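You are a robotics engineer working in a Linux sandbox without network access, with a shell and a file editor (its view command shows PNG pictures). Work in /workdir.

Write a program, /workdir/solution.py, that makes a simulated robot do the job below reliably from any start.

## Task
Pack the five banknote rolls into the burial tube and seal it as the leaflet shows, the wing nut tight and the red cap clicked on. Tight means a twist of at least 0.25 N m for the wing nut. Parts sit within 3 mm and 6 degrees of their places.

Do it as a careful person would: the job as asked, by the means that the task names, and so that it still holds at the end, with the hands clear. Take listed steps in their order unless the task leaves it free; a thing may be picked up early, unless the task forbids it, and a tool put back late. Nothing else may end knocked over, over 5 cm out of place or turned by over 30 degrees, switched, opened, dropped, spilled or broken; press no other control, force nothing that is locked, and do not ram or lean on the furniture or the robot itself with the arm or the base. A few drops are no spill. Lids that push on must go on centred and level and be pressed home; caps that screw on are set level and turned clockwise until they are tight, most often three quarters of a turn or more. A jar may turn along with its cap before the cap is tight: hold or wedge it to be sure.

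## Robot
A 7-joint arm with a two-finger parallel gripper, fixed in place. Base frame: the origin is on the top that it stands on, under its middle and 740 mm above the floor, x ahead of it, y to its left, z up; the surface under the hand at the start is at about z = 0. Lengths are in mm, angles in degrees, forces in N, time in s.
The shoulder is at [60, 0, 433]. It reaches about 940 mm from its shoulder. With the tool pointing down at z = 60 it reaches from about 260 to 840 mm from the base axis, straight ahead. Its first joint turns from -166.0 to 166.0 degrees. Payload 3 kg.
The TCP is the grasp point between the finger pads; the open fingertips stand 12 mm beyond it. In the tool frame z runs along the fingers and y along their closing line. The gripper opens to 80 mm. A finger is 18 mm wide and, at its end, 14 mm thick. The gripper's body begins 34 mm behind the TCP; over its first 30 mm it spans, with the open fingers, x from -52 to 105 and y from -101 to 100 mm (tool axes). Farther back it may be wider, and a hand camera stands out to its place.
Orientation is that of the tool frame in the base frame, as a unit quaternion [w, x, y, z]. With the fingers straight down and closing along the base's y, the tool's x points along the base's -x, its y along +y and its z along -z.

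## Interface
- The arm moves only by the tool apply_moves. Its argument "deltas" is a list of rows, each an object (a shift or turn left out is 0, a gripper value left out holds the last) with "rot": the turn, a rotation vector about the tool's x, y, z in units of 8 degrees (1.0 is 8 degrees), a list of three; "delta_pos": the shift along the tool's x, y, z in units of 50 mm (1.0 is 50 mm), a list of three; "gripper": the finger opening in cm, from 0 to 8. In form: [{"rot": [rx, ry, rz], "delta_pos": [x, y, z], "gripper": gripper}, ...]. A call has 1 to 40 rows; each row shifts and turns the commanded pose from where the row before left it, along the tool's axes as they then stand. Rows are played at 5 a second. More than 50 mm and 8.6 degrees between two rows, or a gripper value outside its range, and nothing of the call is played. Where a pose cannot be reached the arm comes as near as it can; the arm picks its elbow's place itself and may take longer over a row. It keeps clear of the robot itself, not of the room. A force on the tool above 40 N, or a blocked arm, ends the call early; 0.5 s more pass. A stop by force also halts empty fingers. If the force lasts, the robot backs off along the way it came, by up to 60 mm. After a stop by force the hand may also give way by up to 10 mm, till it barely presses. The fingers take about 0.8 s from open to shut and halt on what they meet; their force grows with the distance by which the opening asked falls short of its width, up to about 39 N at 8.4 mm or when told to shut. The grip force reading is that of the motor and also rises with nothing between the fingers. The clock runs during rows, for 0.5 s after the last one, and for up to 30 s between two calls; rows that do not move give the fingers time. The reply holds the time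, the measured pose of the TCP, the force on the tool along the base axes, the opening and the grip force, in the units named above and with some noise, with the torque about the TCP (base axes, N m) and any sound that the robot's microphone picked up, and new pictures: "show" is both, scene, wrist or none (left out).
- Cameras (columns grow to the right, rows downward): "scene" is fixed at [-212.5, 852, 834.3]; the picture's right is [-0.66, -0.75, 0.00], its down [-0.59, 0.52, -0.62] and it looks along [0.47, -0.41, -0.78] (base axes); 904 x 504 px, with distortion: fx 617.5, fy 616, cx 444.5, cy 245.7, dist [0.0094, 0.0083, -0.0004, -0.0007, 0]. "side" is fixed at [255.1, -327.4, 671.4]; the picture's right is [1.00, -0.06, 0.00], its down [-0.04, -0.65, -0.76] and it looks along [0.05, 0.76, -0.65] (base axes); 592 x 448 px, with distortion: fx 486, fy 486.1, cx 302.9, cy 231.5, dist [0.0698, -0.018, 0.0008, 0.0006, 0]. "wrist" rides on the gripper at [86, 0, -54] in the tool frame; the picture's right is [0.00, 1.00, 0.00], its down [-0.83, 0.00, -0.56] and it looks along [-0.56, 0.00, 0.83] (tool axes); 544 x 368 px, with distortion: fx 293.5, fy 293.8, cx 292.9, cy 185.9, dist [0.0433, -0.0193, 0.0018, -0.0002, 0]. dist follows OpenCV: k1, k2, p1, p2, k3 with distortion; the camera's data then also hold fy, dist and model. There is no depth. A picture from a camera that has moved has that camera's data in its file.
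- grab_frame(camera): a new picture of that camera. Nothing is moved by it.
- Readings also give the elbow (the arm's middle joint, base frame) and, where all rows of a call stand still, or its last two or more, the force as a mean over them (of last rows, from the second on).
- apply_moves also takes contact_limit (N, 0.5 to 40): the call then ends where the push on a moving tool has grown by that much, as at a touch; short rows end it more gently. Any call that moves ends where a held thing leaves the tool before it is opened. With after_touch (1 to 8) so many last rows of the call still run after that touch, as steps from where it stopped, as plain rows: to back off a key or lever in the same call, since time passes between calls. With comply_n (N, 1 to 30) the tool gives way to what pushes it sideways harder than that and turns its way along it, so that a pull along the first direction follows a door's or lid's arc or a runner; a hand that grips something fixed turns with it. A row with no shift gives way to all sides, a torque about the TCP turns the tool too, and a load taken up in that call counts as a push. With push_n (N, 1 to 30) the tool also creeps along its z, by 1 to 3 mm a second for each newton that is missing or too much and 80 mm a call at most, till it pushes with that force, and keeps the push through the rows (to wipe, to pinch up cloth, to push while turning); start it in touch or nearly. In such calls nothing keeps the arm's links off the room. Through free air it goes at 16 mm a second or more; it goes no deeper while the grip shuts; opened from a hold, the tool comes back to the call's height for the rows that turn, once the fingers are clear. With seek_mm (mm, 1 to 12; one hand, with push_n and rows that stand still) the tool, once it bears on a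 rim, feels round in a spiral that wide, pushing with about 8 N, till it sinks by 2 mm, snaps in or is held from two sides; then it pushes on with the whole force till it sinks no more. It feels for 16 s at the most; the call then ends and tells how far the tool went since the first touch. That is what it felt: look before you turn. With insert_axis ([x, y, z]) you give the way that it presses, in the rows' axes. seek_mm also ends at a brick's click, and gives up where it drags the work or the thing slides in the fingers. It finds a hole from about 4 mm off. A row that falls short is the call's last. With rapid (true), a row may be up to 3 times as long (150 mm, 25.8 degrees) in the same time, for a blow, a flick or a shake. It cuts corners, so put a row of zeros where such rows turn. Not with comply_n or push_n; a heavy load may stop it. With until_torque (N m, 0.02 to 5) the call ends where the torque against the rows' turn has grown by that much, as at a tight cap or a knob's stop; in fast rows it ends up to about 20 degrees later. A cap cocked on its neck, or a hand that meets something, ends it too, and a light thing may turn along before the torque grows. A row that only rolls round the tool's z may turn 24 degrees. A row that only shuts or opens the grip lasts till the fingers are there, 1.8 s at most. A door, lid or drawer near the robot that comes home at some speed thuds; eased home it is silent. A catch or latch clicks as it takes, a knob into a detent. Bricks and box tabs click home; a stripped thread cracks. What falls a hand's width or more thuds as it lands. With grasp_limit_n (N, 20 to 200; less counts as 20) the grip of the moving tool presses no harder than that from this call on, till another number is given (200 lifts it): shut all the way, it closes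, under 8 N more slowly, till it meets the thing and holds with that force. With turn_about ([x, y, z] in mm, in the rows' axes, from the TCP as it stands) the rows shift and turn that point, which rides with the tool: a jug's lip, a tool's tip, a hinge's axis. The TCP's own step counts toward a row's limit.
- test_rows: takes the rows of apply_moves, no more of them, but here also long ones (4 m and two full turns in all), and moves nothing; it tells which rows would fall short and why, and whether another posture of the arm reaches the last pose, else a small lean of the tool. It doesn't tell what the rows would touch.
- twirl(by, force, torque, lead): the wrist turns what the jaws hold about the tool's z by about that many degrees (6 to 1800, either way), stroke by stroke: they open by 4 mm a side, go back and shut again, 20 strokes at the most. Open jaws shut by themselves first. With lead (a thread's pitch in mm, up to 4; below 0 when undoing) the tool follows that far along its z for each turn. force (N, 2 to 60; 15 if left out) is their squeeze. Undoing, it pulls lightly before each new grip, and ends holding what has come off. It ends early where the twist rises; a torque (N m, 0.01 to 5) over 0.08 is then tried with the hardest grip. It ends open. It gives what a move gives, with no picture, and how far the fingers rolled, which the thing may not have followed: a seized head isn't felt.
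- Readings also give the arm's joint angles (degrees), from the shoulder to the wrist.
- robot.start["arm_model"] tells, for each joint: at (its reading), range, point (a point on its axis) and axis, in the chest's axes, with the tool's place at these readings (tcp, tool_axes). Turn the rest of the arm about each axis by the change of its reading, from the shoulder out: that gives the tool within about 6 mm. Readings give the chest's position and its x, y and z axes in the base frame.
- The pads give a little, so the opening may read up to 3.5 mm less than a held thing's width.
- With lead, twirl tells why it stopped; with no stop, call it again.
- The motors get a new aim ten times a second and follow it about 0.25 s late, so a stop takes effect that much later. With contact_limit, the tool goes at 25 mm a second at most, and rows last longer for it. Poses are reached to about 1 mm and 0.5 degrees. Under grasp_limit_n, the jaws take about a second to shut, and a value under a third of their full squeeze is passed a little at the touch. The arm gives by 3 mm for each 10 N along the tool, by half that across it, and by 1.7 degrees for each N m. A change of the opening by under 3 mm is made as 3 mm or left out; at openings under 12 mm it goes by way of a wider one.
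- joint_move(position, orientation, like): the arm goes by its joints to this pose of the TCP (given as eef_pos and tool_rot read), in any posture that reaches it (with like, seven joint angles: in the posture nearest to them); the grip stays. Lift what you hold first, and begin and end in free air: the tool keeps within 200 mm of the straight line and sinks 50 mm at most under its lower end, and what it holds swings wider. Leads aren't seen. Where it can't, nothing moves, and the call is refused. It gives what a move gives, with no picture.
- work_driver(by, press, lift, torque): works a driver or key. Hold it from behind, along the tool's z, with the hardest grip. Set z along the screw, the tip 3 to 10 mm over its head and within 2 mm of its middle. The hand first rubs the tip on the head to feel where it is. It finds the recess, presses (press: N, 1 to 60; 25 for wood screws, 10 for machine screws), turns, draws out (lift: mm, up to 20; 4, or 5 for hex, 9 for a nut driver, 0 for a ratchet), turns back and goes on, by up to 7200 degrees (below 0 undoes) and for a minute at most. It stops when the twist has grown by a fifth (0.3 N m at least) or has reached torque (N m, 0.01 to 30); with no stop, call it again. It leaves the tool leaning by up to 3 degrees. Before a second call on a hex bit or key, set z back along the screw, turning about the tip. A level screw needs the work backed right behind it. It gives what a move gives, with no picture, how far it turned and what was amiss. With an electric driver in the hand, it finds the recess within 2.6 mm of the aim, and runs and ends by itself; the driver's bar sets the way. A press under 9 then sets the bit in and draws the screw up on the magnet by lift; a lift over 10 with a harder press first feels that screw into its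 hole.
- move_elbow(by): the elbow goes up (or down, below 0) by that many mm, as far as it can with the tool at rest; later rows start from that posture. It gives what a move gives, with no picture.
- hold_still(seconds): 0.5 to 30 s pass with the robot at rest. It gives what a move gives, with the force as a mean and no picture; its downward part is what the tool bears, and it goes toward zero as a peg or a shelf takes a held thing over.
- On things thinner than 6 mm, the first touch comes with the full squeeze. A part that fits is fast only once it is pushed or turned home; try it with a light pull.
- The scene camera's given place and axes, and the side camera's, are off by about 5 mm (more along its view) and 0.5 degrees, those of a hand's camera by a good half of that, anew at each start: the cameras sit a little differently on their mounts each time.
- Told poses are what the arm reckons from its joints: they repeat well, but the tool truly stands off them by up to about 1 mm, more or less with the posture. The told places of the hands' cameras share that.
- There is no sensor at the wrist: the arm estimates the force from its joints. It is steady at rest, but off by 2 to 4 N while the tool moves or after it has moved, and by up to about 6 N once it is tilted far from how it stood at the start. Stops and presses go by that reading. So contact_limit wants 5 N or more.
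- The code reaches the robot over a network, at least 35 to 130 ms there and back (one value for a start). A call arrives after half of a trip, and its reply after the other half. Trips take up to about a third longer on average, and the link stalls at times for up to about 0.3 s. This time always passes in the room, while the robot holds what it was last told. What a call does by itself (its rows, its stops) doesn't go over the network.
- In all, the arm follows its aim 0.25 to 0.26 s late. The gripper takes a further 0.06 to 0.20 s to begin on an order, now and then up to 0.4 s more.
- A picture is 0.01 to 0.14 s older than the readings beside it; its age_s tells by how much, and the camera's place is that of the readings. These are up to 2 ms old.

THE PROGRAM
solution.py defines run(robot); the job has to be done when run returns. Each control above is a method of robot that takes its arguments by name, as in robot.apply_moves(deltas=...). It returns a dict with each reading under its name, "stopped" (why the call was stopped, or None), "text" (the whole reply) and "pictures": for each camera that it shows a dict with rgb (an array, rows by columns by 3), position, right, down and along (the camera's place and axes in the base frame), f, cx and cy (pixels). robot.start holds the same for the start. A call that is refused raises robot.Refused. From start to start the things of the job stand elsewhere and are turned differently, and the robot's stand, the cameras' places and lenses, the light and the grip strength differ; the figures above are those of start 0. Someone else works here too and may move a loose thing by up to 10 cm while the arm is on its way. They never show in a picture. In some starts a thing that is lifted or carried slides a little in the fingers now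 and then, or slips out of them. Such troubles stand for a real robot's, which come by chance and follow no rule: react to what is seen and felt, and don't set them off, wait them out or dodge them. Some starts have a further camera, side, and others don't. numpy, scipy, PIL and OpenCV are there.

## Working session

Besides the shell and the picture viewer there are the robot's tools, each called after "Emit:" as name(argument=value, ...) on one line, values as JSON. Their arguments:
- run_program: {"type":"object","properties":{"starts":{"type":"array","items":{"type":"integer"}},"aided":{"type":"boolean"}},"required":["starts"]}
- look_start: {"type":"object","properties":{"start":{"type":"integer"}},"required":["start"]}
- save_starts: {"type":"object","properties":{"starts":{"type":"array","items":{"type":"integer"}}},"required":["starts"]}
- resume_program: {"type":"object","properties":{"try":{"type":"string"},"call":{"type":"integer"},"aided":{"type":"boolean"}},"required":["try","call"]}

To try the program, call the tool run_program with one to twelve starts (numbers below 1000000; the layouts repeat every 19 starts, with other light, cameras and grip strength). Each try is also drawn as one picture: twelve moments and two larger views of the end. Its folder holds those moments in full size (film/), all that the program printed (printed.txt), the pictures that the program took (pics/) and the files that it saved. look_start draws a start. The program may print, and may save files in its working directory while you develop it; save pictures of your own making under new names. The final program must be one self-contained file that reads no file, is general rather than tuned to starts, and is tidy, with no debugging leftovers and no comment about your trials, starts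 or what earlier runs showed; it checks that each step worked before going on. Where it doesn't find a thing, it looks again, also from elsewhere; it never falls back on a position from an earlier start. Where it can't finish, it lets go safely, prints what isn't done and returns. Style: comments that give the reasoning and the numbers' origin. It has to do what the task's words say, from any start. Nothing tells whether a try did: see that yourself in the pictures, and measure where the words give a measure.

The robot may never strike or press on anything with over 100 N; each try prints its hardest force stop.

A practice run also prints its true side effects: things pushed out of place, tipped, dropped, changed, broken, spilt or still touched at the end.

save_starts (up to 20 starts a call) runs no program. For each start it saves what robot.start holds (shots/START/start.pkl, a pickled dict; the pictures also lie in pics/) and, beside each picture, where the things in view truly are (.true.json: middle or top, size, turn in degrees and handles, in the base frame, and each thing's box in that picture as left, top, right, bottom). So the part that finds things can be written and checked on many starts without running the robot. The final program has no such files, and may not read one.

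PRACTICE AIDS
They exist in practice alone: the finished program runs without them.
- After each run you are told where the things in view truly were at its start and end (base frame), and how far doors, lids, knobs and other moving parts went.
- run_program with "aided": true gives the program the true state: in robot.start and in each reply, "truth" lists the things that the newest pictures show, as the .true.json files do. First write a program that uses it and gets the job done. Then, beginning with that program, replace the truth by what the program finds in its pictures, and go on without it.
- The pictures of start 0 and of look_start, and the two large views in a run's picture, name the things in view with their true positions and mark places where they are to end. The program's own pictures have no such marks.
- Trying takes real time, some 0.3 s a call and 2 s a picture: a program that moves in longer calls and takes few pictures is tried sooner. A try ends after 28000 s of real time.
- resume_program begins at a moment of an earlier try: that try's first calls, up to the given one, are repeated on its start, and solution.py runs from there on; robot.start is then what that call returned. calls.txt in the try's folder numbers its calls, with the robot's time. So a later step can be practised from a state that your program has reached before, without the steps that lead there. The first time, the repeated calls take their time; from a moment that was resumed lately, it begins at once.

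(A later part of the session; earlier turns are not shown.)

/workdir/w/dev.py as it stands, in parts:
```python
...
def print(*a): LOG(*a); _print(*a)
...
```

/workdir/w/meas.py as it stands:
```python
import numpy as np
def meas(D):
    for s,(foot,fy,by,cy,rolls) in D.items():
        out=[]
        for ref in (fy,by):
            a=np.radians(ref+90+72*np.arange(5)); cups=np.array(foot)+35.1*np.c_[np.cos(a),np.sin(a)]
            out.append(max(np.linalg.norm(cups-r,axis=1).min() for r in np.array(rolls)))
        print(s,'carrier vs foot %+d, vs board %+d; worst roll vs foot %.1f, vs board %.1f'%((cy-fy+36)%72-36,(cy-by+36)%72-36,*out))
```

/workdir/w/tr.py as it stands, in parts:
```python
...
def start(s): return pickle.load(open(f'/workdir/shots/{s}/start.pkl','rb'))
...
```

View /workdir/w/m2.png

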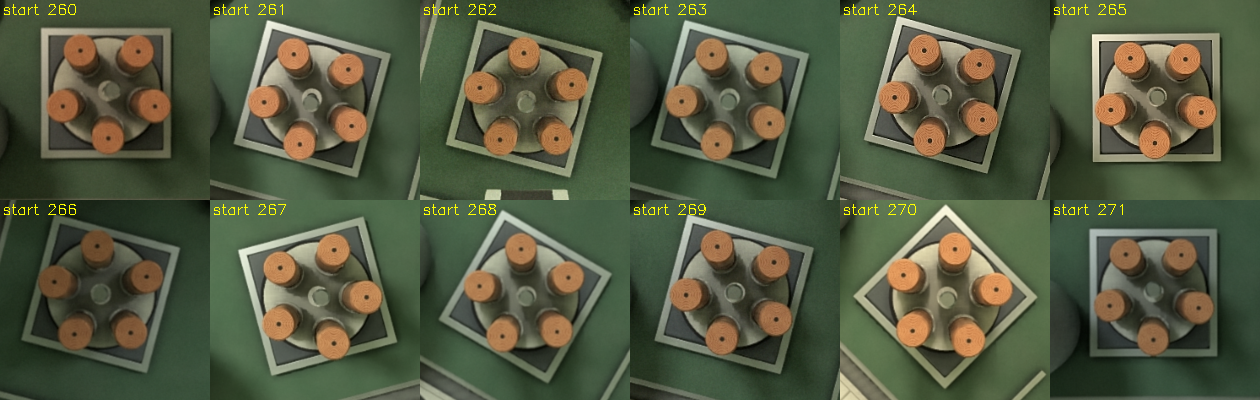

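```bash
cd /workdir/w; python3 - <<'EOF'
from meas import meas
meas({
260:((348,-200),-91,-90,-90,[(319,-178),(318,-220),(359,-233),(359,-166),(382,-200)]),
261:((348,50),-91,-90,-90,[(359,83),(358,17),(382,50),(319,29),(320,70)]),
262:((348,300),-91,-90,-92,[(359,332),(357,267),(318,280),(319,321),(382,299)]),
263:((348,-50),-91,-90,-90,[(320,-70),(358,-17),(382,-50)]),
264:((348,50),-90,-90,-89,[(358,17),(382,50),(357,84)]),
265:((348,0),-91,-90,-93,[(320,-19),(361,32),(321,21),(357,-34)]),
266:((348,400),-91,-90,-91,[(320,422),(359,367),(319,380),(359,433),(382,400)]),
267:((211,-281),-136,-135,-133,[(195,-312),(176,-277),(241,-264),(237,-305),(204,-246)]),
268:((348,-50),-91,-90,-90,[(358,-84),(382,-50),(359,-17)]),
269:((348,50),-91,-90,-92,[(382,50),(319,30),(320,72),(358,17),(359,84)]),
270:((348,0),-91,-90,-91,[(358,33),(358,-33),(319,-20),(319,21),(382,0)]),
271:((246,-246),-136,-135,-136,[(278,-231),(230,-276),(271,-271),(212,-240)])})
EOF
ls ../runs/062_start265/film; python3 - <<'EOF'
import cv2,glob,numpy as np
ims=[]
for s in range(260,272):
    f=sorted(glob.glob(f'/workdir/runs/062_start{s}/pics/*_wrist.png'))[-1]
    im=cv2.resize(cv2.imread(f),(326,221),interpolation=cv2.INTER_AREA); cv2.putText(im,str(s),(3,16),0,.55,(0,255,255),1); ims.append(im)
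cv2.imwrite('m.png',np.vstack([np.hstack(ims[k:k+4]) for k in (0,4,8)]))
EOF
for s in 265 267 266; do tail -12 ../runs/062_start$s/calls.txt | tr '\n' ';'; echo; done
```

```text
260 carrier vs foot +1, vs board +0; worst roll vs foot 1.3, vs board 1.7
261 carrier vs foot +1, vs board +0; worst roll vs foot 1.3, vs board 1.1
262 carrier vs foot -1, vs board -2; worst roll vs foot 1.4, vs board 1.9
263 carrier vs foot +1, vs board +0; worst roll vs foot 1.4, vs board 1.1
264 carrier vs foot +1, vs board +1; worst roll vs foot 1.9, vs board 1.9
265 carrier vs foot -2, vs board -3; worst roll vs foot 2.0, vs board 2.6
266 carrier vs foot +0, vs board -1; worst roll vs foot 1.3, vs board 1.4
267 carrier vs foot +3, vs board +2; worst roll vs foot 2.2, vs board 1.7
268 carrier vs foot +1, vs board +0; worst roll vs foot 1.3, vs board 1.1
269 carrier vs foot -1, vs board -2; worst roll vs foot 1.3, vs board 1.4
270 carrier vs foot +0, vs board -1; worst roll vs foot 1.4, vs board 1.1
271 carrier vs foot +0, vs board -1; worst roll vs foot 1.1, vs board 1.3
00_0s.png
01_24s.png
02_80s.png
03_113s.png
04_146s.png
05_203s.png
06_264s.png
07_329s.png
08_412s.png
09_527s.png
10_662s.png
11_787s.png
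373 767.0 s apply_moves;374 768.4 s apply_moves;375 772.2 s joint_move;376 773.5 s joint_move;377 774.3 s apply_moves;378 775.9 s apply_moves;379 777.1 s apply_moves;380 779.5 s apply_moves;381 782.2 s apply_moves;382 783.8 s apply_moves;383 785.4 s apply_moves;384 787.2 s apply_moves;
432 946.0 s apply_moves;433 947.2 s apply_moves;434 948.4 s apply_moves;435 951.1 s joint_move;436 951.9 s apply_moves;437 956.1 s apply_moves;438 957.4 s apply_moves;439 959.9 s apply_moves;440 962.6 s apply_moves;441 964.2 s apply_moves;442 965.6 s apply_moves;443 967.6 s apply_moves;
395 811.2 s apply_moves;396 812.6 s apply_moves;397 814.3 s joint_move;398 817.0 s joint_move;399 817.8 s apply_moves;400 821.4 s apply_moves;401 822.5 s apply_moves;402 825.2 s apply_moves;403 828.5 s apply_moves;404 830.1 s apply_moves;405 831.6 s apply_moves;406 833.5 s apply_moves;
```

View /workdir/w/m.png

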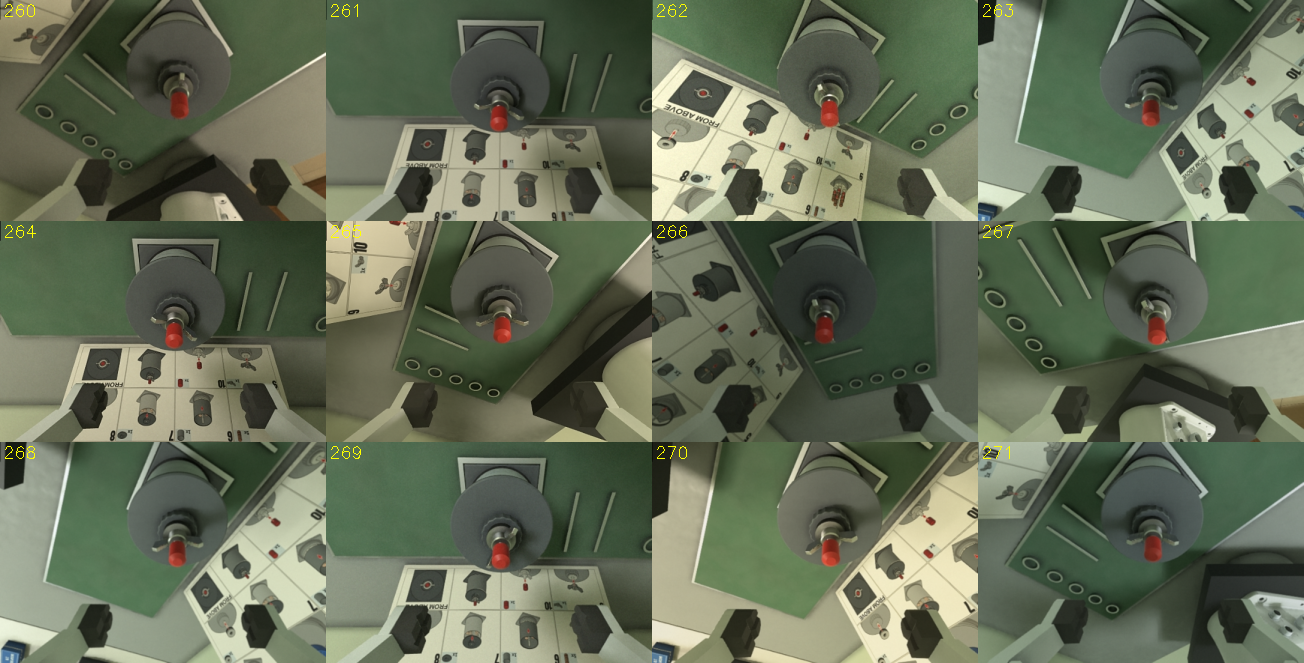

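View /workdir/runs/062_start267/film.png

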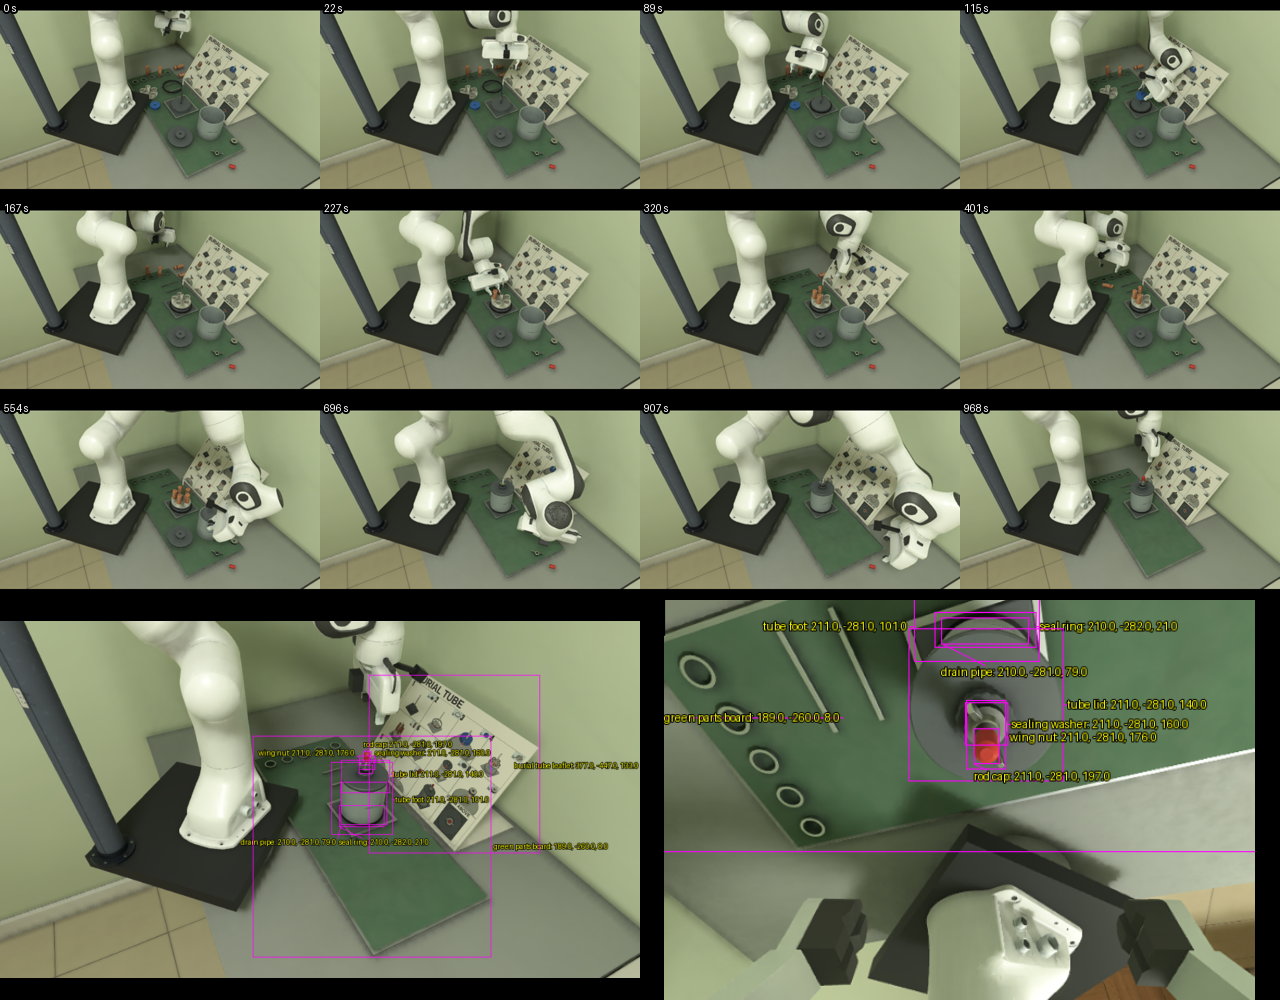

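```bash
cd /workdir; cat > solution.py <<'EOF'
def run(robot):
    print(robot.start["stopped"], robot.start["eef_pos"], robot.start["force"])
    print(robot.start["text"])
EOF
cat solution.py
```

```text
def run(robot):
    print(robot.start["stopped"], robot.start["eef_pos"], robot.start["force"])
    print(robot.start["text"])
```

Emit:
resume_program(try="062_start265", call=381)

```text
start 265: the program ran to its end; ended at 782 s after 0 calls; force stops 1, the hardest at 40 N; side effects: tube tip is still touched; picture: runs/063_start265/film.png
truly, at the start (base frame, mm): seal ring middle [388.0, 160.0, 17.0], turned -90.0 degrees; drying puck middle [234.0, -36.0, 15.0], turned 87.0 degrees; roll carrier middle [240.0, 170.0, 32.0], turned -90.0 degrees; orange banknote roll middle [341.0, 314.0, 41.0], turned 0.0 degrees; orange banknote roll middle [215.0, 402.0, 12.0], turned -167.0 degrees; orange banknote roll middle [397.0, 340.0, 41.0], turned 169.0 degrees; orange banknote roll middle [263.0, 295.0, 41.0], turned -90.0 degrees; orange banknote roll middle [308.0, 397.0, 12.0], turned -176.0 degrees; drain pipe middle [388.0, -160.0, 63.0], turned -90.0 degrees; tube lid middle [240.0, -175.0, 24.0], turned -90.0 degrees; sealing washer middle [420.0, -338.0, 13.0], turned -51.0 degrees; wing nut middle [362.0, -331.0, 19.0], turned 76.0 degrees; rod cap middle [198.0, -334.0, 15.0], turned 66.0 degrees; burial tube leaflet middle [580.0, -46.0, 133.0], turned -90.0 degrees; tube foot middle [348.0, 0.0, 101.0], turned -90.0 degrees; green parts board middle [318.0, 0.0, 8.0], turned -90.0 degrees
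truly, at the end (base frame, mm): seal ring middle [348.0, 0.0, 21.0], turned -109.0 degrees; drying puck middle [348.0, 0.0, 39.0], turned 114.0 degrees; roll carrier middle [348.0, 0.0, 70.0], turned -93.0 degrees; orange banknote roll middle [320.0, -19.0, 83.0], turned 161.0 degrees; orange banknote roll middle [361.0, 32.0, 83.0], turned 146.0 degrees; orange banknote roll middle [321.0, 21.0, 83.0], turned -93.0 degrees; orange banknote roll middle [357.0, -34.0, 83.0], turned -84.0 degrees; drain pipe middle [349.0, 0.0, 79.0], turned -81.0 degrees; tube lid middle [349.0, -1.0, 140.0], turned -42.0 degrees; sealing washer middle [348.0, 0.0, 160.0], turned 33.0 degrees; wing nut middle [348.0, 0.0, 176.0], turned 30.0 degrees; rod cap middle [348.0, 0.0, 197.0], turned -25.0 degrees; tube foot middle [348.0, 0.0, 101.0], turned -91.0 degrees; green parts board middle [318.0, 0.0, 8.0], turned -90.0 degrees; burial tube leaflet middle [580.0, -46.0, 133.0], turned -90.0 degrees
stopped in row 11: the force on the tool changed by as much as was asked; the commanded pose now lies on the row's line, as far along as the tool got [349.0, -1.3, 220.3] [-0.3, -2.2, 3.3]
clock: 782.2
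eef_pos: [349.0, -1.3, 220.3]
tool_rot: [0.0, 0.865, -0.502, -0.002]
force: [-0.3, -2.2, 3.3]
torque: [0.31, 0.17, 0.07]
width: 0.0
grasp_force: 18.3
joint angles: [-63.5, -69.0, 87.4, 168.5, 83.0, 70.2, -170.9]
elbow: [3.0, 299.8, 550.0]
joints allow a turn about the tool's z of: [290.0, -40.0]
chest position: [0.2, -0.1, 433.1]
chest axes: [[1.0, 0.0, 0.0], [0.0, 1.0, 0.0], [0.0, 0.0, 1.0]]
heard: snap
stops so far: 1, the hardest at 40 N
stopped in row 11: the force on the tool changed by as much as was asked; the commanded pose now lies on the row's line, as far along as the tool got
```

Emit:
resume_program(try="062_start267", call=440)

```text
start 267: the program ran to its end; ended at 959 s after 0 calls; force stops 1, the hardest at 40 N; side effects: tube tip is still touched; picture: runs/064_start267/film.png
truly, at the start (base frame, mm): seal ring middle [352.0, -197.0, 17.0], turned -135.0 degrees; drying puck middle [168.0, -153.0, 15.0], turned 51.0 degrees; roll carrier middle [255.0, -85.0, 32.0], turned -135.0 degrees; orange banknote roll middle [493.0, -231.0, 12.0], turned -140.0 degrees; orange banknote roll middle [437.0, -91.0, 41.0], turned -135.0 degrees; orange banknote roll middle [568.0, -177.0, 12.0], turned -133.0 degrees; orange banknote roll middle [255.0, 81.0, 12.0], turned -131.0 degrees; orange banknote roll middle [420.0, -16.0, 41.0], turned 52.0 degrees; drain pipe middle [96.0, -444.0, 63.0], turned -43.0 degrees; tube lid middle [11.0, -329.0, 24.0], turned -135.0 degrees; sealing washer middle [69.0, -563.0, 13.0], turned 126.0 degrees; wing nut middle [-23.0, -498.0, 19.0], turned 91.0 degrees; rod cap middle [-58.0, -566.0, 8.0], turned 1.0 degrees; burial tube leaflet middle [377.0, -447.0, 133.0], turned -135.0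 degrees; tube foot middle [211.0, -281.0, 101.0], turned -135.0 degrees; green parts board middle [189.0, -260.0, 8.0], turned -135.0 degrees
truly, at the end (base frame, mm): seal ring middle [210.0, -282.0, 21.0], turned 141.0 degrees; drying puck middle [211.0, -281.0, 39.0], turned -12.0 degrees; roll carrier middle [211.0, -281.0, 70.0], turned -134.0 degrees; orange banknote roll middle [195.0, -312.0, 83.0], turned 53.0 degrees; orange banknote roll middle [176.0, -276.0, 83.0], turned 102.0 degrees; orange banknote roll middle [241.0, -265.0, 83.0], turned 140.0 degrees; orange banknote roll middle [236.0, -305.0, 83.0], turned 123.0 degrees; orange banknote roll middle [204.0, -246.0, 83.0], turned 96.0 degrees; drain pipe middle [211.0, -281.0, 79.0], turned -19.0 degrees; tube lid middle [211.0, -281.0, 140.0], turned -121.0 degrees; sealing washer middle [211.0, -281.0, 160.0], turned 146.0 degrees; wing nut middle [211.0, -281.0, 176.0], turned 146.0 degrees; rod cap middle [211.0, -281.0, 197.0], turned -98.0 degrees; tube foot middle [211.0, -281.0, 101.0], turned -136.0 degrees; green parts board middle [189.0, -260.0, 8.0], turned -135.0 degrees; burial tube leaflet middle [377.0, -447.0, 133.0], turned -135.0 degrees
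stopped in row 11: the force on the tool changed by as much as was asked; the commanded pose now lies on the row's line, as far along as the tool got [210.2, -281.1, 220.4] [-2.4, 0.9, 9.3]
clock: 958.7
eef_pos: [210.2, -281.1, 220.4]
tool_rot: [-0.002, 0.865, -0.502, -0.003]
force: [-2.4, 0.9, 9.3]
torque: [0.3, -0.17, 0.02]
width: 0.0
grasp_force: 34.4
joint angles: [-59.7, -11.0, -2.5, 170.6, -1.2, 20.8, -180.8]
elbow: [66.9, -20.0, 759.0]
joints allow a turn about the tool's z of: [340.0, -30.0]
chest position: [0.0, -0.1, 433.1]
chest axes: [[1.0, 0.0, 0.0], [0.0, 1.0, 0.0], [0.0, 0.0, 1.0]]
heard: snap
stops so far: 1, the hardest at 40 N
stopped in row 11: the force on the tool changed by as much as was asked; the commanded pose now lies on the row's line, as far along as the tool got
```

```bash
cd /workdir; cp w/final_062.py solution.py; cmp solution.py runs/062_start271/solution.py && echo "identical to the file that ran the twelve tries"; wc -l solution.py; python3 -c "import ast;ast.parse(open('solution.py').read())"; sed -n 1,30p solution.py; grep -niE "start [0-9]|trial|practice|debug|earlier run" solution.py
```

```text
identical to the file that ran the twelve tries
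2434 solution.py
"""Pack five banknote rolls into the burial tube and seal it, in the leaflet's order:
seal ring, drying puck, roll carrier, rolls, pipe, lid, washer, wing nut, red cap.

Every part is a small solid model. The models are fitted to the edges in the hand camera's
pictures, and the same models keep the hand and the arm clear of things. Sizes of parts and of
the hand were measured in close pictures. Units: mm, degrees, N; poses are 4 x 4 matrices.

Four kinds of numbers recur:
- A slack (three shifts, three turns) says how far a thing may be off before it is fitted. It
  follows from what is known of it: a part on the board can only slide and turn, for example.
- Reaches are the pixels within which an edge is sought, from wide to narrow. The first covers the
  slack; the last, 1.5, is about the blur of a picture.
- Costs weigh one choice against another. A point stands for about 5 degrees of joint motion.
- Speeds (mm/s) are 60 to 200 in free air, 25 near things, and 6 to 12 where contact is expected:
  the arm stops 0.25 s late, and 12 mm/s keeps that within 3 mm, or 10 N.
"""
import itertools
import re
from functools import cached_property, lru_cache, partial

import cv2
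import numpy as np
from scipy.spatial import ConvexHull
from scipy.spatial.transform import Rotation

X, Z = np.eye(3)[::2]
inv, norm = np.linalg.inv, np.linalg.norm


class Trouble(Exception):
```

```bash
cd /workdir; cmp solution.py runs/062_start271/solution.py && echo identical; wc -l solution.py; cat runs/062_start*/printed.txt | grep Trouble | cut -c1-110 | sort | uniq -c
```

```text
identical
2434 solution.py
      2 Trouble with the lid: the lid is not between the fingers.
      1 Trouble with the nut: the hand did not arrive (stopped in row 3: the held thing left the tool; the commanded p
      1 Trouble with the nut: the nut is not where it was.
      1 Trouble with the pipe: the hand did not arrive (stopped in row 6: the held thing left the tool; the commanded 
      1 Trouble with the pipe: the pipe is not between the fingers.
      1 Trouble with the pipe: the pipe is not where it was.
      1 Trouble with the roll: the hand did not arrive (stopped in row 7: the held thing left the tool; the commanded 
      1 Trouble with the roll: the roll does not go down to its place.
      2 Trouble with the roll: the roll is not where it was.
```

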